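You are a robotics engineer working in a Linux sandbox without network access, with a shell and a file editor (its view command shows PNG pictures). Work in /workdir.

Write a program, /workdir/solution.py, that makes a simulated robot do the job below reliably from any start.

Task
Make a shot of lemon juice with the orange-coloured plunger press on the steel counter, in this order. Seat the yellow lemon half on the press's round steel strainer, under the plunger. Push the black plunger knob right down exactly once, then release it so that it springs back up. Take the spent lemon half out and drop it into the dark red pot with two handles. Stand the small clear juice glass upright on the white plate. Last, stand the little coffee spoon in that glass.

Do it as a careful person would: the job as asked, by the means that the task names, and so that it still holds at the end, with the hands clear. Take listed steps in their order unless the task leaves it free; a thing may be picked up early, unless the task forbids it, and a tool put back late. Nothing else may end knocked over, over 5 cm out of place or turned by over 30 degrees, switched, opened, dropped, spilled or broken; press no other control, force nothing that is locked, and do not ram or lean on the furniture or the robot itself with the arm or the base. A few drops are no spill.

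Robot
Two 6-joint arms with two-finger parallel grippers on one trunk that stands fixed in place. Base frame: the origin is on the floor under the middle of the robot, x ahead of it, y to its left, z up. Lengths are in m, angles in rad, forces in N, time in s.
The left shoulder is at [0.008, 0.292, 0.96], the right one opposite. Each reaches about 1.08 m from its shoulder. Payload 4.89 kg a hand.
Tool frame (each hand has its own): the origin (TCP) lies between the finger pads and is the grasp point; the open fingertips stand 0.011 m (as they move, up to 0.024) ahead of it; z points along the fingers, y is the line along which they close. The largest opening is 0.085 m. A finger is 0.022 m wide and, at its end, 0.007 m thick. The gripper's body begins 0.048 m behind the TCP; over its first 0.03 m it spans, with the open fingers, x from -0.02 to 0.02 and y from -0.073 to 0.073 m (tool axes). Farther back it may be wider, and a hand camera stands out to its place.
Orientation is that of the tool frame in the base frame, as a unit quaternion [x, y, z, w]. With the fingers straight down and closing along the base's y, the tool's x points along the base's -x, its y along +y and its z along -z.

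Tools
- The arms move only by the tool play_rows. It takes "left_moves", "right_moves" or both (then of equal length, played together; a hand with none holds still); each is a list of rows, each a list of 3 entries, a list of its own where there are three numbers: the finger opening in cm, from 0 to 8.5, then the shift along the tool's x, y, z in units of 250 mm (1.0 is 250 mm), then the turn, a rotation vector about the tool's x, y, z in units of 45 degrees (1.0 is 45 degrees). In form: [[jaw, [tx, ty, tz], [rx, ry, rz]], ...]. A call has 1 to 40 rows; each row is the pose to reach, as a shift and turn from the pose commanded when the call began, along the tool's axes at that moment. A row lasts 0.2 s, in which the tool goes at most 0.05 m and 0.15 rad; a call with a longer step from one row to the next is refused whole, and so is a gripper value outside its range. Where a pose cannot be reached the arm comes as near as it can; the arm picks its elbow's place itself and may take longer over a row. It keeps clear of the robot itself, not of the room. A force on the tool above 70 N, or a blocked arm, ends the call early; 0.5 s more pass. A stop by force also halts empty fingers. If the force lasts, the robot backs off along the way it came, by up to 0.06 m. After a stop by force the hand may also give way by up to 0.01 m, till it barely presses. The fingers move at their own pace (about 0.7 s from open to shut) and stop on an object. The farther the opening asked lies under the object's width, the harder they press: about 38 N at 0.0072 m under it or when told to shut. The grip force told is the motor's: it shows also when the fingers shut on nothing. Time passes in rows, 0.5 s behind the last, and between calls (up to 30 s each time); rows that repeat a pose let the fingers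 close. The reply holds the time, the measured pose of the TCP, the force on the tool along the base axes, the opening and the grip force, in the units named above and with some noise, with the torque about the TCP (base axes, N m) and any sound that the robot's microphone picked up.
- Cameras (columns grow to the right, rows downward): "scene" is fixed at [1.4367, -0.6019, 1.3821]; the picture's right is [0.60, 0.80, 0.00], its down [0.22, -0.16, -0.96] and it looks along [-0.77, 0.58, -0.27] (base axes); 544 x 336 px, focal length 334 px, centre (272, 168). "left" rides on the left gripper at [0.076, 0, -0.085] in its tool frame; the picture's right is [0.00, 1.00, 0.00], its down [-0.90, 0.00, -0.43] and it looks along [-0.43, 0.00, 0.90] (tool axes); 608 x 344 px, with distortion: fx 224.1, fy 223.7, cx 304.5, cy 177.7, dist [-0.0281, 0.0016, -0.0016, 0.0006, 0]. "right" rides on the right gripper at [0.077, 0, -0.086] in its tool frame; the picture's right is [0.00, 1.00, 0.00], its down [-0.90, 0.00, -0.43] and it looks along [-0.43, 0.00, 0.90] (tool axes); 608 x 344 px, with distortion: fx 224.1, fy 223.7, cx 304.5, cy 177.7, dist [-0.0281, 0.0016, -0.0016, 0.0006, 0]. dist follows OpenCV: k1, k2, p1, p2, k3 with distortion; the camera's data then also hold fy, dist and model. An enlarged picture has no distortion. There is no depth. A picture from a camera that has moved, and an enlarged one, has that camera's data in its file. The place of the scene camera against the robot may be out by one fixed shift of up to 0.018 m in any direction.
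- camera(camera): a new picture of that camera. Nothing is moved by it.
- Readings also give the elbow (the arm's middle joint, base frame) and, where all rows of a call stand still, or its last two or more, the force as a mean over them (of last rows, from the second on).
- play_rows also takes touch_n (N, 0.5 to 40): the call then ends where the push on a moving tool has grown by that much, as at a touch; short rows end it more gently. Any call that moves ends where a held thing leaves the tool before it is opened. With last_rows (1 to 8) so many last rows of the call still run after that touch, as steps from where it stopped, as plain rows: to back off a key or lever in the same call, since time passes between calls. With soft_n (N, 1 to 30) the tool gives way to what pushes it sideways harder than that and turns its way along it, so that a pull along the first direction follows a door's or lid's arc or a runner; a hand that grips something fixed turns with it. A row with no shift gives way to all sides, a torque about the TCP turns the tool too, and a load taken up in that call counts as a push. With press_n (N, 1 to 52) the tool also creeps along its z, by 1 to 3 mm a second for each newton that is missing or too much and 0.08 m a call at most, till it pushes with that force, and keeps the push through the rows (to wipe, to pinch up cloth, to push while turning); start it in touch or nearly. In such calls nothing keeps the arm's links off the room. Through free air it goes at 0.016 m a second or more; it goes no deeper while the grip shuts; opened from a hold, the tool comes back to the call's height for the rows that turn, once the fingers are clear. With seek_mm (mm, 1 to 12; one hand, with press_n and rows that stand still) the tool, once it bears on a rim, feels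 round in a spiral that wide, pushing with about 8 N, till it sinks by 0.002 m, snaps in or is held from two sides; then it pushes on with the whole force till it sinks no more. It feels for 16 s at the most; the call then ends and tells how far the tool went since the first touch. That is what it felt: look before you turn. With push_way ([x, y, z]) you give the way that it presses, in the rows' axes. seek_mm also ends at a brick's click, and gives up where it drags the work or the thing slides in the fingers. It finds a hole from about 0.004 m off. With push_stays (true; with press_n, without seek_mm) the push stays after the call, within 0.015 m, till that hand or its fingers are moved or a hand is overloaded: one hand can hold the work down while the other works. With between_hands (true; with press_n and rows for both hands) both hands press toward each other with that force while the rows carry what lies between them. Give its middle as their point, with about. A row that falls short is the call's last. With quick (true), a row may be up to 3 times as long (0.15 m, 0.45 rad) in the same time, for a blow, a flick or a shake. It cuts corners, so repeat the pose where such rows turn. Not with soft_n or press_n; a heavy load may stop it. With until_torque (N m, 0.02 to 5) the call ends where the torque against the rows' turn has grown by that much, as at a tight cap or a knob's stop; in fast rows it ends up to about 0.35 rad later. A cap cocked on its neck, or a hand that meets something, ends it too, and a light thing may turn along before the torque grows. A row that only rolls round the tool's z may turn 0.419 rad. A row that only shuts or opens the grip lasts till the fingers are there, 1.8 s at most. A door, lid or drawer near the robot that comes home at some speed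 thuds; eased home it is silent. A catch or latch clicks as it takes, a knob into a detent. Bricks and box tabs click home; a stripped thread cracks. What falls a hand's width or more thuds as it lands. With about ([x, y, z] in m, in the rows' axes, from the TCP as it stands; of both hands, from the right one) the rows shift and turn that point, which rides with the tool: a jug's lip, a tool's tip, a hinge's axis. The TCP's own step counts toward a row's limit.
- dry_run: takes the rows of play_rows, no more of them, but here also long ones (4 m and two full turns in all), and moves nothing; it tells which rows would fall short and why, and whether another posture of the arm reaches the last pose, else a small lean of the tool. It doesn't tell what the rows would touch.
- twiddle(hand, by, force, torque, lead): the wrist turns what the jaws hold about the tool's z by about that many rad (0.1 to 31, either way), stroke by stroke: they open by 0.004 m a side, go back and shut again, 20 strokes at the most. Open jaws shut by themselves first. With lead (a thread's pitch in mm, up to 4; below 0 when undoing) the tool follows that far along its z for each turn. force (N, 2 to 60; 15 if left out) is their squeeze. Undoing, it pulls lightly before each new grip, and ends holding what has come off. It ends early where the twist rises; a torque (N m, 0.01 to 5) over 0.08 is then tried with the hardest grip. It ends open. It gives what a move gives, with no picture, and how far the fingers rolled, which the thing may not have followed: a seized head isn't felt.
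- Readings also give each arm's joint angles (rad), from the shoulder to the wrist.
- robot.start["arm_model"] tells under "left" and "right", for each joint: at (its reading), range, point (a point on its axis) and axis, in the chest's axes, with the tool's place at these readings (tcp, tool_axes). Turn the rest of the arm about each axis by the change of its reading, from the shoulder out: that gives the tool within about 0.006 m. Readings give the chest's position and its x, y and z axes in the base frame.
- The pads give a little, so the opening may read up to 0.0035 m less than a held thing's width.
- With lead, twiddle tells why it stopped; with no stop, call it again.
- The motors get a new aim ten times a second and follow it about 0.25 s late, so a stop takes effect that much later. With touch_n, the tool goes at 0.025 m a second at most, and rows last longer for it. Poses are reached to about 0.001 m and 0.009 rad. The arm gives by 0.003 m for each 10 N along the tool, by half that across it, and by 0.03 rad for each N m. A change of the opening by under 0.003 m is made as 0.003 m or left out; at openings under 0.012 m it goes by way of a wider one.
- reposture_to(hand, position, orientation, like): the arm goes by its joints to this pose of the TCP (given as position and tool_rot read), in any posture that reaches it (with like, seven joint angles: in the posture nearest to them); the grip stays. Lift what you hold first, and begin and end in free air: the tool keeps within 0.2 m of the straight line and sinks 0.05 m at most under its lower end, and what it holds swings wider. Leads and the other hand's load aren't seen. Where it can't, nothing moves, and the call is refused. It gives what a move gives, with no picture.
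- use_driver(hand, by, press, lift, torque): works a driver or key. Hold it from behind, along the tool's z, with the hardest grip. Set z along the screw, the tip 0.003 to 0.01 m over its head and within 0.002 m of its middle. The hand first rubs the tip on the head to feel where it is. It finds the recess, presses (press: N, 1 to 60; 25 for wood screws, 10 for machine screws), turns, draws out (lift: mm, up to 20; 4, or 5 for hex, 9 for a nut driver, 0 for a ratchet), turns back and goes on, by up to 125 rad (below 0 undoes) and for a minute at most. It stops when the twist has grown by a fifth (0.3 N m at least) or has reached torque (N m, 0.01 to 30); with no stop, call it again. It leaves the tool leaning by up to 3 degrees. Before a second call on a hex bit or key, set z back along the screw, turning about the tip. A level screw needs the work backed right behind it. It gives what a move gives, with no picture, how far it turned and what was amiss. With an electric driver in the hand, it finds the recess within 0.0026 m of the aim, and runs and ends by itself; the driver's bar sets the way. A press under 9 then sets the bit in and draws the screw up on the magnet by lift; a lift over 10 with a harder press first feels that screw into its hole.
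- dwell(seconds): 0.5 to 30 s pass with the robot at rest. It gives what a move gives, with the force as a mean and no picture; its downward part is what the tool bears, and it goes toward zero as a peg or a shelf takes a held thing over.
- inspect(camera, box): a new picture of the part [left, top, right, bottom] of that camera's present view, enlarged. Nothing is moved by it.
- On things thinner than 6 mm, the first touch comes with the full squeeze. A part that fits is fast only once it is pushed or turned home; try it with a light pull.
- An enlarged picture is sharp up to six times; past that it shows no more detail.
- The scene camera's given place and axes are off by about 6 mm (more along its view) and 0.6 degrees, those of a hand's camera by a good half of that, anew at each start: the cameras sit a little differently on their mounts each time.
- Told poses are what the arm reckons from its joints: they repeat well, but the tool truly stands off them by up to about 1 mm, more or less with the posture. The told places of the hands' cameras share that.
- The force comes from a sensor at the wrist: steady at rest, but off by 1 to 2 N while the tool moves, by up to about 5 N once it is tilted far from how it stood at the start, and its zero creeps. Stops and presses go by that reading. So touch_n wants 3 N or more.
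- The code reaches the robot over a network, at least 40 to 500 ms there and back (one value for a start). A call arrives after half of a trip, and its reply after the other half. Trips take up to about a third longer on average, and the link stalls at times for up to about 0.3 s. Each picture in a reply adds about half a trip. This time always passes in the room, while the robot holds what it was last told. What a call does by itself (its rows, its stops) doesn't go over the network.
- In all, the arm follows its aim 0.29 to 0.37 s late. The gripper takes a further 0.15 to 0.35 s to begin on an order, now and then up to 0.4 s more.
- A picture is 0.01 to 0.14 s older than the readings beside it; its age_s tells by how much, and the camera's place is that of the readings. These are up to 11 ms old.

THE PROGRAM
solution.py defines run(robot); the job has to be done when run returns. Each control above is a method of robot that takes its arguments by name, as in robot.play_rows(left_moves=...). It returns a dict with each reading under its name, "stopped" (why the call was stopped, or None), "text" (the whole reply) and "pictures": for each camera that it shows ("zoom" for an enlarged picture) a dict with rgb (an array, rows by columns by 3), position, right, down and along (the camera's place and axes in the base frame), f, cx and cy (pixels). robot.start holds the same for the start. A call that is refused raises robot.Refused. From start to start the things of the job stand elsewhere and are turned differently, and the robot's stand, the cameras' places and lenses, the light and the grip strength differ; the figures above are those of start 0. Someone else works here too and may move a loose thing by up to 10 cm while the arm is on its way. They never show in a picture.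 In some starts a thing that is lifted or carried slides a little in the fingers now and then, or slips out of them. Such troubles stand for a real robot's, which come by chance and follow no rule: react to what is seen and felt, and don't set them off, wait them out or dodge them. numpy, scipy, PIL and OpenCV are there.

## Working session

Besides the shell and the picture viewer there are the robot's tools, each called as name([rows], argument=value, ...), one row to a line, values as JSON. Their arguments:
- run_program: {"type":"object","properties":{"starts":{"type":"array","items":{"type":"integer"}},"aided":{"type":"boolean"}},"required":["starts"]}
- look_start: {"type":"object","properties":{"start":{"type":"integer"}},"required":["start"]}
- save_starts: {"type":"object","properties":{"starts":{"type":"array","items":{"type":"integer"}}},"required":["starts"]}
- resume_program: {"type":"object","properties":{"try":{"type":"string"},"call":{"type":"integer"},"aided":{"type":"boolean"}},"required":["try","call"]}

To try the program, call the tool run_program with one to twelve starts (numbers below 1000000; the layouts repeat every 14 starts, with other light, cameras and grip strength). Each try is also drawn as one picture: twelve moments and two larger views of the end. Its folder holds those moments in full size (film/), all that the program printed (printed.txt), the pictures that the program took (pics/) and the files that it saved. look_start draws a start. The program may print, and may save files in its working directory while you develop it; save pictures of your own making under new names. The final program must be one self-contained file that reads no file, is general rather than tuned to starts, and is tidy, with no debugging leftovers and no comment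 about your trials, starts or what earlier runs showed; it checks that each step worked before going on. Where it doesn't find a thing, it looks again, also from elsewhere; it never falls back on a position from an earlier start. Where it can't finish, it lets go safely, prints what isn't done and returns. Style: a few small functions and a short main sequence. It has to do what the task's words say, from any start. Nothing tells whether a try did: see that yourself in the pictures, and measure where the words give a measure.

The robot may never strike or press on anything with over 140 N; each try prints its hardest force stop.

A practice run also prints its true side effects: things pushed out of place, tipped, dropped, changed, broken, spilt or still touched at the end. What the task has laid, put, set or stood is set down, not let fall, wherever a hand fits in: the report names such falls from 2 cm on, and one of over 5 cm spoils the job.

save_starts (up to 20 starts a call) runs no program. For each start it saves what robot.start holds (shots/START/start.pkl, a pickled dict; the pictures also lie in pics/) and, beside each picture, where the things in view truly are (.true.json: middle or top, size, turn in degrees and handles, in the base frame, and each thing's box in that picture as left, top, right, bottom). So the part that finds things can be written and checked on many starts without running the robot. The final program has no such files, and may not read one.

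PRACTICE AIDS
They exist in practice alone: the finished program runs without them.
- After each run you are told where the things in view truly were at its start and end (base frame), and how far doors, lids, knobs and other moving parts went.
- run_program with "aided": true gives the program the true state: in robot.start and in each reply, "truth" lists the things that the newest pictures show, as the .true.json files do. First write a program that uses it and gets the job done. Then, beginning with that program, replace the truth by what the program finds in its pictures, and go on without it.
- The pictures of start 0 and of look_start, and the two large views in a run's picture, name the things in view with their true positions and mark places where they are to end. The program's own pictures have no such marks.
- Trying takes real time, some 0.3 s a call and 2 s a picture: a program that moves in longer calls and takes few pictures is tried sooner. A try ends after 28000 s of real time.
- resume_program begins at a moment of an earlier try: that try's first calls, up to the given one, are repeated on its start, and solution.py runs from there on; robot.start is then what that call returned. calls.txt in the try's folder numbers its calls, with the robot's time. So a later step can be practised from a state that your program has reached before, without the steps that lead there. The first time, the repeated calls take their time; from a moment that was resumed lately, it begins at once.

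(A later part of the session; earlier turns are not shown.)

run_program(starts=[100,112,113,114,115,116,117,118,119,120,121,122], aided=true)

```text
start 100: the program ran to its end; ended at 516 s after 268 calls; force stops 0; side effects: none; picture: runs/038_start100/film.png
truly, at the start (base frame, m): lemon half middle [0.759, -0.279, 0.902], turned -166.0 degrees; citrus press strainer top [0.88, -0.06, 1.034], turned 90.0 degrees; citrus press plunger middle [0.88, -0.06, 1.193], slid to -0.0 (shut 0.0, open 0.086); enamel pot middle [0.976, 0.323, 0.94], turned -74.0 degrees; small glass middle [0.902, -0.028, 0.942], turned 121.0 degrees; serving platter middle [0.798, -0.27, 0.894], turned -166.0 degrees; coffee spoon middle [0.875, -0.478, 0.885], turned 114.0 degrees
truly, at the end (base frame, m): lemon half middle [0.999, 0.328, 0.894], turned -124.0 degrees; citrus press strainer top [0.88, -0.06, 1.034], turned 90.0 degrees; citrus press plunger middle [0.88, -0.06, 1.193], slid to -0.0 (shut 0.0, open 0.086); enamel pot middle [0.976, 0.323, 0.94], turned -74.0 degrees; small glass middle [0.791, -0.27, 0.939], turned 123.0 degrees; serving platter middle [0.798, -0.27, 0.894], turned -166.0 degrees; coffee spoon middle [0.806, -0.272, 0.954], turned 178.0 degrees
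truly, parts that move: citrus press plunger slides from 0 (shut) to 86 (open) mm: -0 at the start, -0 to 75.5 on the way, -0 at the end; brava sauce pump head slides from 0 (shut) to 30 (open) mm: -0 at the start, -0 to -0 on the way, -0 at the end; napkin drawer slides from 0 (shut) to 400 (open) mm: 0 at the start, 0 to 0 on the way, 0 at the end; roll drawer slides from 0 (shut) to 400 (open) mm: 0 at the start, 0 to 0 on the way, 0 at the end; alioli pump head slides from 0 (shut) to 30 (open) mm: -0 at the start, -0 to -0 on the way, -0 at the end; toaster browning dial turns from 0 (shut) to 250 (open) degrees: 100 at the start, 100 to 100 on the way, 100 at the end; toaster lever slides from 0 (shut) to 76 (open) mm: -0 at the start, -0 to -0 on the way, -0 at the end
drop the lemon into the pot: stopped in row 6 (left hand): the held thing left the tool

start 112: the program ran to its end; ended at 541 s after 301 calls; force stops 0; side effects: none; picture: runs/038_start112/film.png
truly, at the start (base frame, m): lemon half middle [0.744, -0.206, 0.902], turned -83.0 degrees; citrus press strainer top [0.88, 0.04, 1.034], turned 90.0 degrees; citrus press plunger middle [0.88, 0.04, 1.193], slid to -0.0 (shut 0.0, open 0.086); enamel pot middle [0.774, 0.434, 0.94], turned -40.0 degrees; small glass middle [0.923, 0.05, 0.942], turned -157.0 degrees; serving platter middle [0.739, -0.167, 0.894], turned -83.0 degrees; coffee spoon middle [0.716, -0.408, 0.885], turned 67.0 degrees
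truly, at the end (base frame, m): lemon half middle [0.795, 0.428, 0.897], turned -82.0 degrees; citrus press strainer top [0.88, 0.04, 1.034], turned 90.0 degrees; citrus press plunger middle [0.88, 0.04, 1.193], slid to -0.0 (shut 0.0, open 0.086); enamel pot middle [0.774, 0.434, 0.94], turned -40.0 degrees; small glass middle [0.741, -0.172, 0.939], turned 177.0 degrees; serving platter middle [0.739, -0.167, 0.894], turned -83.0 degrees; coffee spoon middle [0.747, -0.172, 0.95], turned -173.0 degrees
truly, parts that move: citrus press plunger slides from 0 (shut) to 86 (open) mm: -0 at the start, -0 to 75.7 on the way, -0 at the end; napkin drawer slides from 0 (shut) to 400 (open) mm: 0 at the start, 0 to 0 on the way, 0 at the end; brava sauce pump head slides from 0 (shut) to 30 (open) mm: -0 at the start, -0 to -0 on the way, -0 at the end; dish cupboard left door turns from 0 (shut) to 105 (open) degrees: 0 at the start, 0 to 0 on the way, 0 at the end; roll drawer slides from 0 (shut) to 400 (open) mm: 0 at the start, 0 to 0 on the way, 0 at the end; toaster browning dial turns from 0 (shut) to 250 (open) degrees: 100 at the start, 100 to 100 on the way, 100 at the end
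seat the lemon: stopped in row 6 (right hand): the held thing left the tool
seat the lemon: stopped in row 6 (right hand): the held thing left the tool
stand the spoon in the glass: stopped in row 11 (right hand): the held thing left the tool

start 113: the program ran to its end; ended at 583 s after 257 calls; force stops 0; side effects: none; picture: runs/038_start113/film.png
truly, at the start (base frame, m): lemon half middle [0.759, -0.176, 0.902], turned -158.0 degrees; citrus press strainer top [0.78, 0.04, 1.034], turned 90.0 degrees; citrus press plunger middle [0.78, 0.04, 1.193], slid to -0.0 (shut 0.0, open 0.086); enamel pot middle [0.698, 0.429, 0.94], turned 82.0 degrees; small glass middle [0.78, 0.04, 0.942], turned -90.0 degrees; serving platter middle [0.796, -0.162, 0.894], turned -158.0 degrees; coffee spoon middle [0.722, -0.457, 0.885], turned 160.0 degrees
truly, at the end (base frame, m): citrus press strainer top [0.78, 0.04, 1.034], turned 90.0 degrees; citrus press plunger middle [0.78, 0.04, 1.193], slid to -0.0 (shut 0.0, open 0.086); enamel pot middle [0.698, 0.429, 0.94], turned 82.0 degrees; small glass middle [0.788, -0.17, 0.939], turned -92.0 degrees; serving platter middle [0.796, -0.162, 0.894], turned -158.0 degrees; coffee spoon middle [0.794, -0.169, 0.95], turned -174.0 degrees; heat lamp switch middle [0.769, 0.35, 1.432], turned to -30.0 degrees (shut -30.0, open 30.0)
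truly, parts that move: citrus press plunger slides from 0 (shut) to 86 (open) mm: -0 at the start, -0 to 74.7 on the way, -0 at the end; napkin drawer slides from 0 (shut) to 400 (open) mm: 0 at the start, 0 to 0 on the way, 0 at the end; alioli pump head slides from 0 (shut) to 30 (open) mm: -0 at the start, -0 to -0 on the way, -0 at the end; brava sauce pump head slides from 0 (shut) to 30 (open) mm: -0 at the start, -0 to -0 on the way, -0 at the end; roll drawer slides from 0 (shut) to 400 (open) mm: 0 at the start, 0 to 0 on the way, 0 at the end; toaster browning dial turns from 0 (shut) to 250 (open) degrees: 100 at the start, 100 to 100 on the way, 100 at the end; toaster lever slides from 0 (shut) to 76 (open) mm: -0 at the start, -0 to -0 on the way, -0 at the end; heat lamp switch turns from -30 (shut) to 30 (open) degrees: -30 at the start, -30 to -30 on the way, -30 at the end
stand the spoon in the glass: the spoon is not in the fingers

start 114: the program ran to its end; ended at 960 s after 430 calls; force stops 0; side effects: none; picture: runs/038_start114/film.png
truly, at the start (base frame, m): lemon half middle [0.759, -0.279, 0.902], turned -166.0 degrees; citrus press strainer top [0.88, -0.06, 1.034], turned 90.0 degrees; citrus press plunger middle [0.88, -0.06, 1.193], slid to -0.0 (shut 0.0, open 0.086); enamel pot middle [0.976, 0.323, 0.94], turned -74.0 degrees; small glass middle [0.902, -0.028, 0.942], turned 121.0 degrees; serving platter middle [0.798, -0.27, 0.894], turned -166.0 degrees; coffee spoon middle [0.875, -0.478, 0.885], turned 114.0 degrees
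truly, at the end (base frame, m): lemon half middle [1.0, 0.309, 0.894], turned -107.0 degrees; citrus press strainer top [0.88, -0.06, 1.034], turned 90.0 degrees; citrus press plunger middle [0.88, -0.06, 1.193], slid to -0.0 (shut 0.0, open 0.086); enamel pot middle [0.976, 0.323, 0.94], turned -74.0 degrees; small glass middle [0.794, -0.274, 0.939], turned 118.0 degrees; serving platter middle [0.798, -0.27, 0.894], turned -166.0 degrees; coffee spoon middle [0.929, -0.458, 0.885], turned 110.0 degrees; heat lamp switch middle [0.869, 0.25, 1.432], turned to -30.0 degrees (shut -30.0, open 30.0)
truly, parts that move: citrus press plunger slides from 0 (shut) to 86 (open) mm: -0 at the start, -0 to 74.9 on the way, -0 at the end; heat lamp switch turns from -30 (shut) to 30 (open) degrees: -30 at the start, -30 to -30 on the way, -30 at the end; brava sauce pump head slides from 0 (shut) to 30 (open) mm: -0 at the start, -0 to -0 on the way, -0 at the end; napkin drawer slides from 0 (shut) to 400 (open) mm: 0 at the start, 0 to 0 on the way, 0 at the end; roll drawer slides from 0 (shut) to 400 (open) mm: 0 at the start, 0 to 0 on the way, 0 at the end; lemon drawer slides from 0 (shut) to 400 (open) mm: 0 at the start, 0 to 0 on the way, 0 at the end; alioli pump head slides from 0 (shut) to 30 (open) mm: -0 at the start, -0 to -0 on the way, -0 at the end; toaster browning dial turns from 0 (shut) to 250 (open) degrees: 100 at the start, 100 to 100 on the way, 100 at the end
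drop the lemon into the pot: stopped in row 5 (left hand): the held thing left the tool
drop the lemon into the pot: stopped in row 6 (left hand): the held thing left the tool
stand the spoon in the glass: the spoon is not in the fingers
stand the spoon in the glass: something is in the way
stand the spoon in the glass: something is in the way
stand the spoon in the glass: something is in the way
stand the spoon in the glass: something is in the way
stand the spoon in the glass: something is in the way
stand the spoon in the glass: something is in the way
Not done: stand the spoon in the glass

start 115: the program ran to its end; ended at 435 s after 252 calls; force stops 0; side effects: none; picture: runs/038_start115/film.png
truly, at the start (base frame, m): lemon half middle [0.807, -0.171, 0.902], turned 69.0 degrees; citrus press strainer top [0.83, -0.01, 1.034], turned 90.0 degrees; citrus press plunger middle [0.83, -0.01, 1.193], slid to -0.0 (shut 0.0, open 0.086); enamel pot middle [0.764, 0.302, 0.94], turned 142.0 degrees; small glass middle [0.83, -0.01, 0.942], turned -90.0 degrees; serving platter middle [0.793, -0.209, 0.894], turned 69.0 degrees; coffee spoon middle [0.702, -0.476, 0.885], turned 128.0 degrees
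truly, at the end (base frame, m): citrus press strainer top [0.83, -0.01, 1.034], turned 90.0 degrees; citrus press plunger middle [0.83, -0.01, 1.193], slid to -0.0 (shut 0.0, open 0.086); enamel pot middle [0.764, 0.302, 0.94], turned 142.0 degrees; small glass middle [0.788, -0.208, 0.939], turned -90.0 degrees; serving platter middle [0.793, -0.209, 0.894], turned 69.0 degrees; coffee spoon middle [0.798, -0.207, 0.952], turned -172.0 degrees
truly, parts that move: citrus press plunger slides from 0 (shut) to 86 (open) mm: -0 at the start, -0 to 75.9 on the way, -0 at the end; brava sauce pump head slides from 0 (shut) to 30 (open) mm: -0 at the start, -0 to -0 on the way, -0 at the end; alioli pump head slides from 0 (shut) to 30 (open) mm: -0 at the start, -0 to -0 on the way, -0 at the end; napkin drawer slides from 0 (shut) to 400 (open) mm: 0 at the start, 0 to 0 on the way, 0 at the end; roll drawer slides from 0 (shut) to 400 (open) mm: 0 at the start, 0 to 0 on the way, 0 at the end; toaster browning dial turns from 0 (shut) to 250 (open) degrees: 100 at the start, 100 to 100 on the way, 100 at the end; toaster lever slides from 0 (shut) to 76 (open) mm: -0 at the start, -0 to -0 on the way, -0 at the end
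stand the spoon in the glass: the spoon is not in the fingers

start 116: the program ran to its end; ended at 441 s after 242 calls; force stops 0; side effects: none; picture: runs/038_start116/film.png
truly, at the start (base frame, m): lemon half middle [0.711, -0.045, 0.902], turned 117.0 degrees; citrus press strainer top [0.83, 0.19, 1.034], turned 90.0 degrees; citrus press plunger middle [0.83, 0.19, 1.193], slid to -0.0 (shut 0.0, open 0.086); enamel pot middle [0.771, 0.507, 0.94], turned -55.0 degrees; small glass middle [0.787, 0.182, 0.942], turned -18.0 degrees; serving platter middle [0.729, -0.081, 0.894], turned 117.0 degrees; coffee spoon middle [0.776, -0.296, 0.885], turned 32.0 degrees
truly, at the end (base frame, m): lemon half middle [0.799, 0.508, 0.894], turned -172.0 degrees; citrus press strainer top [0.83, 0.19, 1.034], turned 90.0 degrees; citrus press plunger middle [0.83, 0.19, 1.193], slid to -0.0 (shut 0.0, open 0.086); enamel pot middle [0.771, 0.507, 0.94], turned -55.0 degrees; small glass middle [0.728, -0.081, 0.939], turned -44.0 degrees; serving platter middle [0.729, -0.081, 0.894], turned 117.0 degrees; coffee spoon middle [0.734, -0.079, 0.951], turned -179.0 degrees
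truly, parts that move: citrus press plunger slides from 0 (shut) to 86 (open) mm: -0 at the start, -0 to 74.2 on the way, -0 at the end; napkin drawer slides from 0 (shut) to 400 (open) mm: 0 at the start, 0 to 0 on the way, 0 at the end; brava sauce pump head slides from 0 (shut) to 30 (open) mm: -0 at the start, -0 to -0 on the way, -0 at the end; roll drawer slides from 0 (shut) to 400 (open) mm: 0 at the start, 0 to 0 on the way, 0 at the end; alioli pump head slides from 0 (shut) to 30 (open) mm: -0 at the start, -0 to -0 on the way, -0 at the end; toaster browning dial turns from 0 (shut) to 250 (open) degrees: 100 at the start, 100 to 100 on the way, 100 at the end; toaster lever slides from 0 (shut) to 76 (open) mm: -0 at the start, -0 to -0 on the way, -0 at the end

start 117: the program ran to its end; ended at 484 s after 246 calls; force stops 0; side effects: none; picture: runs/038_start117/film.png
truly, at the start (base frame, m): lemon half middle [0.645, -0.24, 0.902], turned 168.0 degrees; citrus press strainer top [0.78, -0.06, 1.034], turned 90.0 degrees; citrus press plunger middle [0.78, -0.06, 1.193], slid to -0.0 (shut 0.0, open 0.086); enamel pot middle [0.686, 0.296, 0.94], turned -161.0 degrees; small glass middle [0.797, -0.025, 0.942], turned -26.0 degrees; serving platter middle [0.684, -0.248, 0.894], turned 168.0 degrees; coffee spoon middle [0.633, -0.498, 0.885], turned -159.0 degrees
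truly, at the end (base frame, m): lemon half middle [0.714, 0.302, 0.894], turned -161.0 degrees; citrus press strainer top [0.78, -0.06, 1.034], turned 90.0 degrees; citrus press plunger middle [0.78, -0.06, 1.193], slid to -0.0 (shut 0.0, open 0.086); enamel pot middle [0.686, 0.296, 0.94], turned -161.0 degrees; small glass middle [0.68, -0.252, 0.939], turned -20.0 degrees; serving platter middle [0.684, -0.248, 0.894], turned 168.0 degrees; coffee spoon middle [0.685, -0.25, 0.951], turned 176.0 degrees
truly, parts that move: citrus press plunger slides from 0 (shut) to 86 (open) mm: -0 at the start, -0 to 74.9 on the way, -0 at the end; brava sauce pump head slides from 0 (shut) to 30 (open) mm: -0 at the start, -0 to -0 on the way, -0 at the end; alioli pump head slides from 0 (shut) to 30 (open) mm: -0 at the start, -0 to -0 on the way, -0 at the end; napkin drawer slides from 0 (shut) to 400 (open) mm: 0 at the start, 0 to 0 on the way, 0 at the end; roll drawer slides from 0 (shut) to 400 (open) mm: 0 at the start, 0 to 0 on the way, 0 at the end; dish cupboard left door turns from 0 (shut) to 105 (open) degrees: 0 at the start, 0 to 0 on the way, 0 at the end; toaster browning dial turns from 0 (shut) to 250 (open) degrees: 100 at the start, 100 to 100 on the way, 100 at the end

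start 118: the program ran to its end; ended at 484 s after 257 calls; force stops 0; side effects: none; picture: runs/038_start118/film.png
truly, at the start (base frame, m): lemon half middle [0.881, -0.373, 0.902], turned 22.0 degrees; citrus press strainer top [0.93, -0.11, 1.034], turned 90.0 degrees; citrus press plunger middle [0.93, -0.11, 1.193], slid to -0.0 (shut 0.0, open 0.086); enamel pot middle [0.894, 0.209, 0.94], turned 175.0 degrees; small glass middle [0.946, -0.076, 0.942], turned 37.0 degrees; serving platter middle [0.844, -0.388, 0.894], turned 22.0 degrees; coffee spoon middle [0.832, -0.577, 0.885], turned -180.0 degrees
truly, at the end (base frame, m): citrus press strainer top [0.93, -0.11, 1.034], turned 90.0 degrees; citrus press plunger middle [0.93, -0.11, 1.193], slid to -0.0 (shut 0.0, open 0.086); enamel pot middle [0.894, 0.209, 0.94], turned 175.0 degrees; small glass middle [0.836, -0.387, 0.939], turned 10.0 degrees; serving platter middle [0.844, -0.388, 0.894], turned 22.0 degrees; coffee spoon middle [0.842, -0.388, 0.951], turned 167.0 degrees
truly, parts that move: citrus press plunger slides from 0 (shut) to 86 (open) mm: -0 at the start, -0 to 75.5 on the way, -0 at the end; napkin drawer slides from 0 (shut) to 400 (open) mm: 0 at the start, 0 to 0 on the way, 0 at the end; brava sauce pump head slides from 0 (shut) to 30 (open) mm: -0 at the start, -0 to -0 on the way, -0 at the end; alioli pump head slides from 0 (shut) to 30 (open) mm: -0 at the start, -0 to -0 on the way, -0 at the end; roll drawer slides from 0 (shut) to 400 (open) mm: 0 at the start, 0 to 0 on the way, 0 at the end; toaster browning dial turns from 0 (shut) to 250 (open) degrees: 100 at the start, 100 to 100 on the way, 100 at the end; toaster lever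 slides from 0 (shut) to 76 (open) mm: -0 at the start, -0 to -0 on the way, -0 at the end; toaster cancel button slides from 0 (shut) to 2 (open) mm: -0 at the start, -0 to -0 on the way, -0 at the end

start 119: the program ran to its end; ended at 487 s after 275 calls; force stops 0; side effects: none; picture: runs/038_start119/film.png
truly, at the start (base frame, m): lemon half middle [0.737, -0.219, 0.902], turned 106.0 degrees; citrus press strainer top [0.88, -0.06, 1.034], turned 90.0 degrees; citrus press plunger middle [0.88, -0.06, 1.193], slid to -0.0 (shut 0.0, open 0.086); enamel pot middle [0.796, 0.448, 0.94], turned 98.0 degrees; small glass middle [0.88, -0.06, 0.942], turned -90.0 degrees; serving platter middle [0.748, -0.258, 0.894], turned 106.0 degrees; coffee spoon middle [0.839, -0.545, 0.885], turned -131.0 degrees
truly, at the end (base frame, m): lemon half middle [0.828, 0.457, 0.897], turned 179.0 degrees; citrus press strainer top [0.88, -0.06, 1.034], turned 90.0 degrees; citrus press plunger middle [0.88, -0.06, 1.193], slid to -0.0 (shut 0.0, open 0.086); enamel pot middle [0.796, 0.448, 0.94], turned 98.0 degrees; small glass middle [0.748, -0.262, 0.939], turned -98.0 degrees; serving platter middle [0.748, -0.258, 0.894], turned 106.0 degrees; coffee spoon middle [0.753, -0.261, 0.95], turned -180.0 degrees
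truly, parts that move: citrus press plunger slides from 0 (shut) to 86 (open) mm: -0 at the start, -0 to 76 on the way, -0 at the end; brava sauce pump head slides from 0 (shut) to 30 (open) mm: -0 at the start, -0 to -0 on the way, -0 at the end; napkin drawer slides from 0 (shut) to 400 (open) mm: 0 at the start, 0 to 0 on the way, 0 at the end; roll drawer slides from 0 (shut) to 400 (open) mm: 0 at the start, 0 to 0 on the way, 0 at the end; bell button slides from 0 (shut) to 4 (open) mm: -0 at the start, -0 to -0 on the way, -0 at the end; alioli pump head slides from 0 (shut) to 30 (open) mm: -0 at the start, -0 to -0 on the way, -0 at the end; toaster browning dial turns from 0 (shut) to 250 (open) degrees: 100 at the start, 100 to 100 on the way, 100 at the end; toaster lever slides from 0 (shut) to 76 (open) mm: -0 at the start, -0 to -0 on the way, -0 at the end
seat the lemon: stopped in row 6 (left hand): the held thing left the tool
drop the lemon into the pot: stopped in row 8 (left hand): the held thing left the tool

start 120: the program ran to its end; ended at 524 s after 254 calls; force stops 0; side effects: none; picture: runs/038_start120/film.png
truly, at the start (base frame, m): lemon half middle [0.864, -0.048, 0.902], turned 79.0 degrees; citrus press strainer top [0.98, 0.09, 1.034], turned 90.0 degrees; citrus press plunger middle [0.98, 0.09, 1.193], slid to -0.0 (shut 0.0, open 0.086); enamel pot middle [0.898, 0.327, 0.94], turned 34.0 degrees; small glass middle [0.933, 0.098, 0.942], turned 11.0 degrees; serving platter middle [0.856, -0.088, 0.894], turned 79.0 degrees; coffee spoon middle [0.846, -0.35, 0.885], turned -83.0 degrees
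truly, at the end (base frame, m): lemon half middle [0.923, 0.318, 0.894], turned 88.0 degrees; citrus press strainer top [0.98, 0.09, 1.034], turned 90.0 degrees; citrus press plunger middle [0.98, 0.09, 1.193], slid to -0.0 (shut 0.0, open 0.086); enamel pot middle [0.898, 0.327, 0.94], turned 34.0 degrees; small glass middle [0.84, -0.087, 0.939], turned -10.0 degrees; serving platter middle [0.856, -0.088, 0.894], turned 79.0 degrees; coffee spoon middle [0.845, -0.084, 0.95], turned -146.0 degrees
truly, parts that move: citrus press plunger slides from 0 (shut) to 86 (open) mm: -0 at the start, -0 to 74.4 on the way, -0 at the end; napkin drawer slides from 0 (shut) to 400 (open) mm: 0 at the start, 0 to 0 on the way, 0 at the end; brava sauce pump head slides from 0 (shut) to 30 (open) mm: -0 at the start, -0 to -0 on the way, -0 at the end; roll drawer slides from 0 (shut) to 400 (open) mm: 0 at the start, 0 to 0 on the way, 0 at the end; dish cupboard left door turns from 0 (shut) to 105 (open) degrees: 0 at the start, 0 to 0 on the way, 0 at the end; alioli pump head slides from 0 (shut) to 30 (open) mm: -0 at the start, -0 to -0 on the way, -0 at the end

start 121: the program ran to its end; ended at 493 s after 281 calls; force stops 0; side effects: none; picture: runs/038_start121/film.png
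truly, at the start (base frame, m): lemon half middle [0.896, -0.185, 0.902], turned -102.0 degrees; citrus press strainer top [0.83, 0.04, 1.034], turned 90.0 degrees; citrus press plunger middle [0.83, 0.04, 1.193], slid to -0.0 (shut 0.0, open 0.086); enamel pot middle [0.738, 0.29, 0.94], turned 166.0 degrees; small glass middle [0.83, 0.04, 0.942], turned -90.0 degrees; serving platter middle [0.904, -0.146, 0.894], turned -102.0 degrees; coffee spoon middle [0.793, -0.361, 0.885], turned -58.0 degrees
truly, at the end (base frame, m): citrus press strainer top [0.83, 0.04, 1.034], turned 90.0 degrees; citrus press plunger middle [0.83, 0.04, 1.193], slid to -0.0 (shut 0.0, open 0.086); enamel pot middle [0.738, 0.29, 0.94], turned 166.0 degrees; small glass middle [0.903, -0.145, 0.939], turned -93.0 degrees; serving platter middle [0.904, -0.146, 0.894], turned -102.0 degrees; coffee spoon middle [0.908, -0.142, 0.95], turned -146.0 degrees
truly, parts that move: citrus press plunger slides from 0 (shut) to 86 (open) mm: -0 at the start, -0 to 75 on the way, -0 at the end; napkin drawer slides from 0 (shut) to 400 (open) mm: 0 at the start, 0 to 0 on the way, 0 at the end; alioli pump head slides from 0 (shut) to 30 (open) mm: -0 at the start, -0 to -0 on the way, -0 at the end; brava sauce pump head slides from 0 (shut) to 30 (open) mm: -0 at the start, -0 to -0 on the way, -0 at the end; roll drawer slides from 0 (shut) to 400 (open) mm: 0 at the start, 0 to 0 on the way, 0 at the end; lemon drawer slides from 0 (shut) to 400 (open) mm: 0 at the start, 0 to 0 on the way, 0 at the end; dish cupboard left door turns from 0 (shut) to 105 (open) degrees: 0 at the start, 0 to 0 on the way, 0 at the end
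drop the lemon into the pot: stopped in row 7 (left hand): the held thing left the tool
drop the lemon into the pot: stopped in row 9 (left hand): the held thing left the tool

start 122: the program ran to its end; ended at 400 s after 226 calls; force stops 0; side effects: none; picture: runs/038_start122/film.png
truly, at the start (base frame, m): lemon half middle [1.022, -0.218, 0.902], turned 9.0 degrees; citrus press strainer top [0.93, -0.01, 1.034], turned 90.0 degrees; citrus press plunger middle [0.93, -0.01, 1.193], slid to -0.0 (shut 0.0, open 0.086); enamel pot middle [0.866, 0.32, 0.94], turned -103.0 degrees; small glass middle [0.93, -0.01, 0.942], turned -90.0 degrees; serving platter middle [0.982, -0.225, 0.894], turned 9.0 degrees; coffee spoon middle [0.894, -0.507, 0.885], turned 38.0 degrees
truly, at the end (base frame, m): lemon half middle [0.895, 0.313, 0.895], turned 37.0 degrees; citrus press strainer top [0.93, -0.01, 1.034], turned 90.0 degrees; citrus press plunger middle [0.93, -0.01, 1.193], slid to -0.0 (shut 0.0, open 0.086); enamel pot middle [0.866, 0.32, 0.94], turned -103.0 degrees; small glass middle [0.983, -0.222, 0.939], turned -115.0 degrees; serving platter middle [0.982, -0.225, 0.894], turned 9.0 degrees; coffee spoon middle [0.988, -0.22, 0.95], turned -157.0 degrees
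truly, parts that move: citrus press plunger slides from 0 (shut) to 86 (open) mm: -0 at the start, -0 to 74.1 on the way, -0 at the end; napkin drawer slides from 0 (shut) to 400 (open) mm: 0 at the start, 0 to 0 on the way, 0 at the end; alioli pump head slides from 0 (shut) to 30 (open) mm: -0 at the start, -0 to -0 on the way, -0 at the end; brava sauce pump head slides from 0 (shut) to 30 (open) mm: -0 at the start, -0 to -0 on the way, -0 at the end; roll drawer slides from 0 (shut) to 400 (open) mm: 0 at the start, 0 to 0 on the way, 0 at the end; toaster browning dial turns from 0 (shut) to 250 (open) degrees: 100 at the start, 100 to 100 on the way, 100 at the end; toaster lever slides from 0 (shut) to 76 (open) mm: -0 at the start, -0 to -0 on the way, -0 at the end
```

```bash
cd /workdir && ls runs/038_start114 | head -5; awk '/== stand_the_spoon/{f=1} f' runs/038_start114/log.txt | cut -c1-230 | head -150
```

```text
001_fingers.pkl
002_fingers.pkl
003_press.pkl
004_press.pkl
005_press.pkl
== stand_the_spoon_in_the_glass
PIC 76 plate r rng=0.65 score=2.00 at=[ 0.794 -0.272  0.88 ] err=[-3.6 -2.2  0. ]  
  t=543.7 l p=[0.4698 0.4005 1.3001] err=[-0.2  0.5  0.1] F=[ 2.5  0.6 -2.7] w=0.0851 g=0.0   
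PIC 77 pot l rng=0.77 score=2.50 at=[0.974 0.325 0.88 ] err=[-2.1  2.5  0. ]  
  t=546.8 r p=[ 0.4703 -0.4007  1.3008] err=[ 0.3 -0.7  0.8] F=[ 0.4  1.2 -0.7] w=0.0847 g=0.0   
PIC 78 spoon r rng=0.67 score=1.48 at=[ 0.862 -0.441  0.88   1.961] err=[3.1 0.8 0. ]  
  t=551.4 r p=[ 0.4708 -0.3993  1.2998] err=[ 0.8  0.7 -0.2] F=[ 0.3  1.2 -0.9] w=0.0847 g=0.1   
PIC 79 spoon r rng=0.68 score=1.39 at=[ 0.863 -0.44   0.88   1.955] err=[4.3 1.6 0. ]  
  t=555.6 r p=[ 0.469  -0.3997  1.2998] err=[-1.   0.3 -0.2] F=[ 0.4  0.8 -1. ] w=0.0847 g=0.1   
PIC 80 spoon r rng=0.67 score=0.42 at=[ 0.646 -0.066  0.88  -1.461] err=  
PIC 81 spoon l rng=0.65 score=0.37 at=[0.688 0.098 0.88  2.431] err=  
  t=561.9 r p=[ 0.4703 -0.4003  1.3003] err=[ 0.3 -0.3  0.3] F=[ 0.6  1.2 -0.7] w=0.0847 g=0.1   
PIC 82 glass r rng=0.63 score=3.16 at=[ 0.787 -0.277  0.889] err=[-6.8 -3.   0. ]  
plan right False [57  0 -4] gaps 0.072 0.106
  t=568.6 r p=[ 0.6961 -0.5001  1.1994] err=[ 0.1  0.4 -1. ] F=[0.3 0.9 0. ] w=0.0847 g=0.2   
  t=573.5 r p=[ 0.8643 -0.5083  0.9625] err=[-1.6 -0.  -1.1] F=[0.6 0.8 0.1] w=0.0847 g=0.1   
  t=574.7 r p=[ 0.8661 -0.5082  0.9641] err=[0.2 0.1 0.5] F=[0.  0.8 0.1] w=0.0847 g=0.0   
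PIC 83 fingers r trust=0.63 [ 2.7  0.8 -2.8]
PIC 84 spoon r rng=0.17 score=1.35 at=[ 0.859 -0.44   0.88   1.99 ] err=[0.3 1.7 0. ]  
  t=580.4 r p=[ 0.8661 -0.5081  0.964 ] err=[ 0.   0.1 -0.1] F=[0.  0.8 0. ] w=0.0388 g=0.0   
  t=582.2 r p=[ 0.8902 -0.5093  0.9431] err=[ 0.2 -0.1 -0.5] F=[0.2 0.8 0.1] w=0.0388 g=0.1   
  t=584.6 r p=[ 0.8901 -0.5093  0.9099] err=[ 0.1 -0.1  0.3] F=[0.1 0.4 0. ] w=0.0388 g=0.1 {'touch_n': 6}  
  t=587.9 r p=[ 0.8896 -0.5092  0.9024] err=[-0.4  0.   2.8] F=[0.7 0.7 1. ] w=0.0391 g=0.7 {'touch_n': 3} stopped in row 11 (right hand): the force on the tool changed by as much as was asked; the 
  t=589.1 r p=[ 0.8896 -0.5091  0.9033] err=[ 0.   0.1 -0.1] F=[0.6 0.3 0. ] w=0.0388 g=0.0   
  t=591.6 r p=[ 0.8894 -0.5093  0.9039] err=[-0.2 -0.2  0.6] F=[0.3 0.  1.5] w=0.0171 g=0.6   
  t=593.3 r p=[ 0.8893 -0.5093  0.9039] err=[-0.7 -0.1  4.3] F=[0.4 0.4 0.8] w=0.0167 g=0.0 {'touch_n': 3} stopped in row 4 (right hand): the force on the tool changed by as much as was asked; the  
  t=595.5 r p=[ 0.8893 -0.5093  0.9039] err=[0. 0. 0.] F=[ 0.   0.7 -0.1] w=0.0 g=17.2   
  t=598.2 r p=[ 0.8893 -0.5093  0.904 ] err=[0.  0.  0.1] F=[ 0.   0.6 -0.1] w=0.0851 g=0.1   
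  t=603.7 r p=[ 0.8895 -0.5091  1.0139] err=[ 0.   0.3 -0.1] F=[ 0.2  0.5 -0.2] w=0.0851 g=0.1 {'touch_n': 10}  
  t=609.2 r p=[ 0.7048 -0.5022  1.2377] err=[-0.7 -0.7 -0.9] F=[ 0.6  0.7 -0.6] w=0.0851 g=0.0   
  t=614.7 r p=[ 0.4947 -0.4147  1.3043] err=[0.3 0.4 0.3] F=[ 0.4  0.9 -0.9] w=0.0851 g=0.1   
  t=616.4 r p=[ 0.4703 -0.3995  1.301 ] err=[0.3 0.5 1. ] F=[ 0.8  1.2 -0.8] w=0.0851 g=0.0   
  t=617.7 r p=[ 0.4696 -0.4006  1.2999] err=[-0.4 -0.6 -0.1] F=[ 0.6  0.9 -1. ] w=0.0851 g=0.0   
PIC 85 plate r rng=0.65 score=2.00 at=[ 0.794 -0.269  0.88 ] err=[-4.3  0.7  0. ]  
PIC 86 pot l rng=0.77 score=2.50 at=[0.973 0.325 0.88 ] err=[-2.8  1.8  0. ]  
PIC 87 glass r rng=0.63 score=3.10 at=[ 0.787 -0.277  0.889] err=[-6.8 -3.   0. ]  
PIC 88 stood r 0.17543652862463438
  t=623.0 l p=[0.4699 0.399  1.3007] err=[-0.1 -1.   0.7] F=[ 1.8 -0.5 -1.9] w=0.0851 g=0.1   
PIC 89 stood l 0.0707017541907047
  t=625.6 r p=[ 0.4701 -0.3998  1.3   ] err=[0.1 0.2 0. ] F=[ 0.6  1.4 -0.7] w=0.0851 g=0.1   
PIC 90 spoon r rng=0.72 score=1.29 at=[ 0.919 -0.419  0.88   1.833] err=[3.4 1.5 0. ]  
  t=629.7 r p=[ 0.4697 -0.4     1.3001] err=[-0.3  0.   0.1] F=[ 0.   1.2 -0.8] w=0.0851 g=0.0   
PIC 91 glass r rng=0.63 score=3.09 at=[ 0.787 -0.277  0.889] err=[-6.8 -3.   0. ]  
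plan right False [57  0 -4] gaps 0.042 0.072
  t=636.4 r p=[ 0.6946 -0.4937  1.235 ] err=[ 0.5  0.3 -1.5] F=[-0.1  0.8 -0.4] w=0.0851 g=0.0   
  t=641.8 r p=[ 0.8996 -0.4951  0.9932] err=[ 0.1  0.  -0.2] F=[ 0.1  0.9 -0.2] w=0.0851 g=0.0   
  t=643.3 r p=[ 0.9116 -0.4901  0.9645] err=[-0.6  0.1  0.3] F=[ 0.   0.9 -0.4] w=0.0851 g=0.1   
  t=644.6 r p=[ 0.9128 -0.4902  0.9644] err=[ 0.6 -0.   0.2] F=[ 0.2  0.6 -0.3] w=0.0851 g=0.1   
PIC 92 fingers r trust=0.63 [ 2.7  0.8 -2.8]
PIC 93 spoon r rng=0.17 score=1.34 at=[ 0.916 -0.419  0.88   1.914] err=[0.9 1.3 0. ]  
  t=650.5 r p=[ 0.9128 -0.4902  0.9644] err=[0. 0. 0.] F=[ 0.3  0.6 -0.5] w=0.0391 g=0.0   
  t=652.1 r p=[ 0.94   -0.49    0.9441] err=[-0.3  0.5 -0.3] F=[ 0.2  1.  -0.3] w=0.0391 g=0.0   
  t=654.1 r p=[ 0.9409 -0.4901  0.9332] err=[ 0.6  0.4 22.8] F=[-1.2  0.1  1.5] w=0.0391 g=0.0 {'touch_n': 6} stopped in row 5 (right hand): the force on the tool changed by as much as was asked; the  
  t=656.8 r p=[ 0.9405 -0.4907  0.9327] err=[-0.4 -0.6 -0.5] F=[ 0.   0.6 -0.1] w=0.0847 g=0.1   
  t=661.8 r p=[ 0.8704 -0.4849  1.0028] err=[-0.3  0.2  0.1] F=[0.2 0.3 0. ] w=0.0847 g=0.1 {'touch_n': 10}  
  t=667.3 r p=[ 0.6556 -0.4791  1.2427] err=[ 0.4 -0.1 -0.4] F=[ 0.4  0.8 -0.7] w=0.0847 g=0.0   
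  t=672.0 r p=[ 0.4701 -0.3996  1.3003] err=[0.1 0.4 0.3] F=[ 0.5  1.3 -1.1] w=0.0847 g=0.0   
  t=673.2 r p=[ 0.4704 -0.3995  1.3004] err=[0.4 0.5 0.4] F=[ 0.6  0.8 -1.6] w=0.0847 g=0.1   
PIC 94 plate r rng=0.65 score=2.00 at=[ 0.794 -0.27   0.88 ] err=[-4.1  0.4  0. ]  
  t=676.1 l p=[0.4698 0.4002 1.3005] err=[-0.2  0.2  0.5] F=[ 2.2  0.1 -1.6] w=0.0851 g=0.1   
PIC 95 pot l rng=0.77 score=2.50 at=[0.973 0.325 0.88 ] err=[-3.4  2.5  0. ]  
PIC 96 glass r rng=0.63 score=2.98 at=[ 0.788 -0.277  0.889] err=[-6.1 -3.   0. ]  
PIC 97 stood r 0.16032233973209647
  t=681.0 l p=[0.4702 0.4    1.2997] err=[ 0.2  0.  -0.3] F=[ 1.3 -1.1 -2. ] w=0.0851 g=0.0   
PIC 98 stood l 0.00018285767103246587
  t=683.5 r p=[ 0.4698 -0.4012  1.2997] err=[-0.2 -1.2 -0.3] F=[ 0.5  1.1 -1. ] w=0.0847 g=0.1   
PIC 99 spoon r rng=0.72 score=1.26 at=[ 0.918 -0.42   0.88   1.885] err=[2.4 0.8 0. ]  
  t=687.5 r p=[ 0.4698 -0.3992  1.3011] err=[-0.2  0.8  1.1] F=[ 0.3  1.3 -1. ] w=0.0847 g=0.0   
PIC 100 glass r rng=0.63 score=3.05 at=[ 0.788 -0.277  0.889] err=[-6.1 -3.   0. ]  
plan right False [57  0 -4] gaps 0.04 0.073
  t=694.2 r p=[ 0.6961 -0.491   1.2345] err=[-0.5  0.4 -2.2] F=[ 0.   1.  -1.1] w=0.0847 g=0.0   
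  t=699.6 r p=[ 0.9024 -0.492   0.9936] err=[-0.2  1.3  0.1] F=[-0.1  0.8 -0.4] w=0.0847 g=0.0   
  t=701.1 r p=[ 0.9155 -0.4894  0.9641] err=[ 0.2 -0.9 -0.3] F=[-0.1  0.9  0.1] w=0.0847 g=0.0   
  t=702.3 r p=[ 0.9155 -0.4882  0.9639] err=[ 0.2  0.3 -0.5] F=[ 0.4  0.5 -0.3] w=0.0847 g=0.1   
PIC 101 fingers r trust=0.63 [ 2.7  0.8 -2.8]
PIC 102 spoon r rng=0.17 score=1.28 at=[ 0.916 -0.419  0.88   1.914] err=[0.9 1.4 0. ]  
  t=708.0 r p=[ 0.9157 -0.4881  0.9645] err=[0.2 0.1 0.6] F=[ 0.4  0.4 -0.2] w=0.0388 g=0.0   
  t=709.6 r p=[ 0.9401 -0.4904  0.9447] err=[-0.2 -0.   0.3] F=[ 0.   0.5 -0.3] w=0.0388 g=0.2   
  t=711.6 r p=[ 0.9403 -0.4905  0.933 ] err=[ 0.  -0.1 22.6] F=[-0.4  0.6  1.7] w=0.0388 g=0.0 {'touch_n': 6} stopped in row 5 (right hand): the force on the tool changed by as much as was asked; the  
  t=714.5 r p=[ 0.9402 -0.4904  0.933 ] err=[-0.1  0.1  0. ] F=[ 0.3  0.9 -0.1] w=0.0851 g=0.1   
  t=719.7 r p=[ 0.8706 -0.4851  1.0023] err=[ 0.2 -0.3 -0.7] F=[-0.1  0.5 -0.6] w=0.0851 g=0.1 {'touch_n': 10}  
  t=725.3 r p=[ 0.6566 -0.4804  1.2435] err=[ 1.2 -1.3  1. ] F=[ 0.1  0.9 -0.8] w=0.0851 g=0.0   
  t=729.9 r p=[ 0.4695 -0.4009  1.2996] err=[-0.5 -0.9 -0.4] F=[ 0.3  1.1 -1.2] w=0.0851 g=0.0   
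  t=731.2 r p=[ 0.4695 -0.3995  1.3007] err=[-0.5  0.5  0.7] F=[ 0.3  1.  -1.3] w=0.0851 g=0.0   
PIC 103 plate r rng=0.65 score=2.00 at=[ 0.794 -0.272  0.88 ] err=[-4.1 -2.2  0. ]  
  t=734.1 l p=[0.47   0.3999 1.2997] err=[ 0.  -0.1 -0.3] F=[ 2.2 -0.1 -1.9] w=0.0851 g=0.1   
PIC 104 pot l rng=0.77 score=2.50 at=[0.972 0.325 0.88 ] err=[-3.6  1.8  0. ]  
PIC 105 glass r rng=0.63 score=3.09 at=[ 0.788 -0.277  0.889] err=[-6.1 -3.   0. ]  
PIC 106 stood r 0.1745333413588583
  t=738.5 l p=[0.4703 0.4    1.3002] err=[0.3 0.  0.2] F=[ 1.4 -1.4 -1.8] w=0.0851 g=0.0   
PIC 107 stood l 0.025756453098673242
  t=741.1 r p=[ 0.4704 -0.4001  1.2997] err=[ 0.4 -0.1 -0.3] F=[ 0.6  1.  -0.5] w=0.0851 g=0.0   
PIC 108 spoon r rng=0.72 score=1.25 at=[ 0.918 -0.419  0.88   1.873] err=[3.1 1.7 0. ]  
  t=745.0 r p=[ 0.4695 -0.4001  1.3009] err=[-0.5 -0.1  0.9] F=[ 0.3  1.1 -0.9] w=0.0851 g=0.0   
PIC 109 glass r rng=0.64 score=3.08 at=[ 0.789 -0.276  0.889] err=[-5.3 -2.3  0. ]  
plan right False [57  0 -4] gaps 0.04 0.073
  t=751.7 r p=[ 0.6962 -0.493   1.2357] err=[ 0.2 -0.1 -0.7] F=[ 0.4  1.5 -0.8] w=0.0851 g=0.0   
  t=757.2 r p=[ 0.9031 -0.4944  0.9934] err=[ 0.6 -1.  -0.1] F=[-0.2  0.4  0.1] w=0.0851 g=0.1   
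  t=758.6 r p=[ 0.9145 -0.4882  0.9644] err=[-0.8  0.2  0. ] F=[-0.1  0.7 -0.1] w=0.0851 g=0.0   
  t=759.8 r p=[ 0.9156 -0.4891  0.964 ] err=[ 0.3 -0.7 -0.4] F=[ 0.1  0.  -0.4] w=0.0851 g=0.1   
PIC 110 fingers r trust=0.63 [ 2.7  0.8 -2.8]
PIC 111 spoon r rng=0.17 score=1.30 at=[ 0.916 -0.419  0.88   1.914] err=[0.4 1.6 0. ]  
  t=765.6 r p=[ 0.9156 -0.4891  0.9641] err=[0.  0.  0.1] F=[ 0.1  0.6 -0.2] w=0.0391 g=0.2   
  t=767.3 r p=[ 0.9399 -0.4901  0.9445] err=[0.  0.2 0.1] F=[-0.4  0.6 -0.2] w=0.0391 g=0.1   
  t=769.2 r p=[ 0.94   -0.4903  0.9329] err=[ 0.1 -0.  22.5] F=[-0.5  0.7  1.3] w=0.0391 g=0.1 {'touch_n': 6} stopped in row 5 (right hand): the force on the tool changed by as much as was asked; the  
  t=771.8 r p=[ 0.9399 -0.4903  0.9324] err=[-0.1  0.  -0.5] F=[-0.2  0.5 -0.5] w=0.0847 g=0.0   
  t=776.9 r p=[ 0.8703 -0.4843  1.002 ] err=[ 0.2  0.4 -0.4] F=[ 0.   0.5 -0.2] w=0.0847 g=0.0 {'touch_n': 10}  
  t=782.5 r p=[ 0.6554 -0.4783  1.2436] err=[0.2 0.1 0.6] F=[ 0.4  1.  -0.8] w=0.0847 g=0.1   
  t=787.2 r p=[ 0.4696 -0.4     1.2994] err=[-0.4  0.  -0.6] F=[ 0.7  0.8 -0.9] w=0.0847 g=0.1   
  t=788.5 r p=[ 0.4699 -0.4     1.3006] err=[-0.1  0.   0.6] F=[ 0.5  0.7 -1.1] w=0.0847 g=0.1   
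PIC 112 plate r rng=0.65 score=2.00 at=[ 0.795 -0.273  0.88 ] err=[-2.9 -2.9  0. ]  
  t=791.4 l p=[0.4699 0.4006 1.3   ] err=[-0.1  0.6  0. ] F=[ 2.5 -0.2 -2. ] w=0.0851 g=0.0   
PIC 113 pot l rng=0.77 score=2.50 at=[0.973 0.323 0.88 ] err=[-3.4  0.5  0. ]  
PIC 114 glass r rng=0.63 score=3.05 at=[ 0.788 -0.277  0.889] err=[-6.1 -3.   0. ]  
PIC 115 stood r 0.15575569276164342
  t=796.1 l p=[0.4706 0.3998 1.2996] err=[ 0.6 -0.2 -0.4] F=[ 1.5 -1.3 -1.7] w=0.0851 g=0.1   
PIC 116 stood l 0.005532803092146324
  t=798.6 r p=[ 0.47   -0.4002  1.2999] err=[ 0.  -0.2 -0.1] F=[ 0.4  1.3 -0.7] w=0.0847 g=0.1   
PIC 117 spoon r rng=0.72 score=1.28 at=[ 0.918 -0.42   0.88   1.885] err=[2.3 0.7 0. ]  
  t=802.8 r p=[ 0.4703 -0.4002  1.2998] err=[ 0.3 -0.2 -0.2] F=[ 0.3  1.1 -0.7] w=0.0847 g=0.0   
PIC 118 glass r rng=0.63 score=3.04 at=[ 0.787 -0.277  0.889] err=[-6.8 -3.   0. ]  
plan right False [57  0 -4] gaps 0.04 0.073
  t=809.5 r p=[ 0.6953 -0.4917  1.2353] err=[-0.6  1.  -0.9] F=[ 0.1  1.  -0.7] w=0.0847 g=0.1   
  t=814.9 r p=[ 0.9035 -0.493   0.9938] err=[1.4 0.3 0.3] F=[0.2 0.1 0.3] w=0.0847 g=0.1   
  t=816.4 r p=[ 0.9147 -0.4891  0.9646] err=[-0.2 -0.8  0.2] F=[-0.2  0.4 -0.7] w=0.0847 g=0.0   
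  t=817.6 r p=[ 0.9147 -0.488   0.9643] err=[-0.2  0.3 -0.1] F=[ 0.2  0.5 -0.2] w=0.0847 g=0.0   
PIC 119 fingers r trust=0.63 [ 2.7  0.8 -2.8]
PIC 120 spoon r rng=0.17 score=1.25 at=[ 0.917 -0.421  0.88   1.914] err=[ 1.5 -0.2  0. ]  
  t=823.1 r p=[ 0.9147 -0.4881  0.9644] err=[ 0.  -0.1  0.1] F=[ 0.3  0.6 -0.1] w=0.0391 g=0.1   
  t=824.8 r p=[ 0.9403 -0.4917  0.944 ] err=[-0.5  0.3 -0.4] F=[-0.1  0.3  0.1] w=0.0395 g=0.1   
  t=826.7 r p=[ 0.941  -0.4915  0.9328] err=[ 0.2  0.5 22.4] F=[-1.1  0.3  4.4] w=0.0395 g=0.1 {'touch_n': 6} stopped in row 5 (right hand): the force on the tool changed by as much as was asked; the  
  t=829.3 r p=[ 0.941  -0.4914  0.9328] err=[0.  0.1 0. ] F=[0.5 0.8 0. ] w=0.0847 g=0.0   
  t=834.4 r p=[ 0.8711 -0.4861  1.0026] err=[-0.1 -0.4 -0.2] F=[ 0.   0.4 -0.2] w=0.0847 g=0.1 {'touch_n': 10}  
  t=839.9 r p=[ 0.6567 -0.4795  1.2434] err=[ 0.9 -0.4  0.5] F=[ 0.   0.6 -0.6] w=0.0847 g=0.1   
  t=844.6 r p=[ 0.4704 -0.4     1.3003] err=[0.4 0.  0.3] F=[ 0.5  0.9 -1. ] w=0.0847 g=0.1   
  t=845.9 r p=[ 0.4705 -0.4001  1.3003] err=[ 0.5 -0.1  0.3] F=[ 0.3  0.9 -1.1] w=0.0847 g=0.1   
PIC 121 plate r rng=0.65 score=2.00 at=[ 0.794 -0.273  0.88 ] err=[-3.6 -2.9  0. ]  
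  t=848.8 l p=[0.4697 0.3997 1.3003] err=[-0.3 -0.3  0.3] F=[ 2.5  0.2 -2.2] w=0.0851 g=0.1   
PIC 122 pot l rng=0.77 score=2.50 at=[0.974 0.325 0.88 ] err=[-2.1  2.5  0. ]  
PIC 123 glass r rng=0.63 score=3.15 at=[ 0.787 -0.277  0.889] err=[-6.8 -3.   0. ]  
PIC 124 stood r 0.16176628385427322
  t=853.4 l p=[0.4702 0.4003 1.2998] err=[ 0.2  0.3 -0.2] F=[ 1.4 -1.5 -1.5] w=0.0851 g=0.0   
PIC 125 stood l 0.004648716192603811
  t=856.0 r p=[ 0.4699 -0.4001  1.3002] err=[-0.1 -0.1  0.2] F=[ 0.4  1.  -0.8] w=0.0847 g=0.0   
PIC 126 spoon r rng=0.72 score=1.25 at=[ 0.918 -0.418  0.88   1.827] err=[2.8 2.4 0. ]  
  t=859.9 r p=[ 0.4692 -0.3993  1.3003] err=[-0.8  0.7  0.3] F=[ 0.   1.3 -0.7] w=0.0847 g=0.0   
PIC 127 glass r rng=0.63 score=3.09 at=[ 0.788 -0.277  0.889] err=[-6.2 -3.   0. ]  
plan right False [57  0 -4] gaps 0.039 0.073
  t=866.8 r p=[ 0.6958 -0.4933  1.2362] err=[-0.1 -0.2 -1.4] F=[ 0.1  0.8 -0.6] w=0.0847 g=0.0   
  t=872.2 r p=[ 0.9038 -0.4935  0.994 ] err=[0.8 1.4 0.3] F=[-0.4  0.4  0.2] w=0.0847 g=0.2   
```

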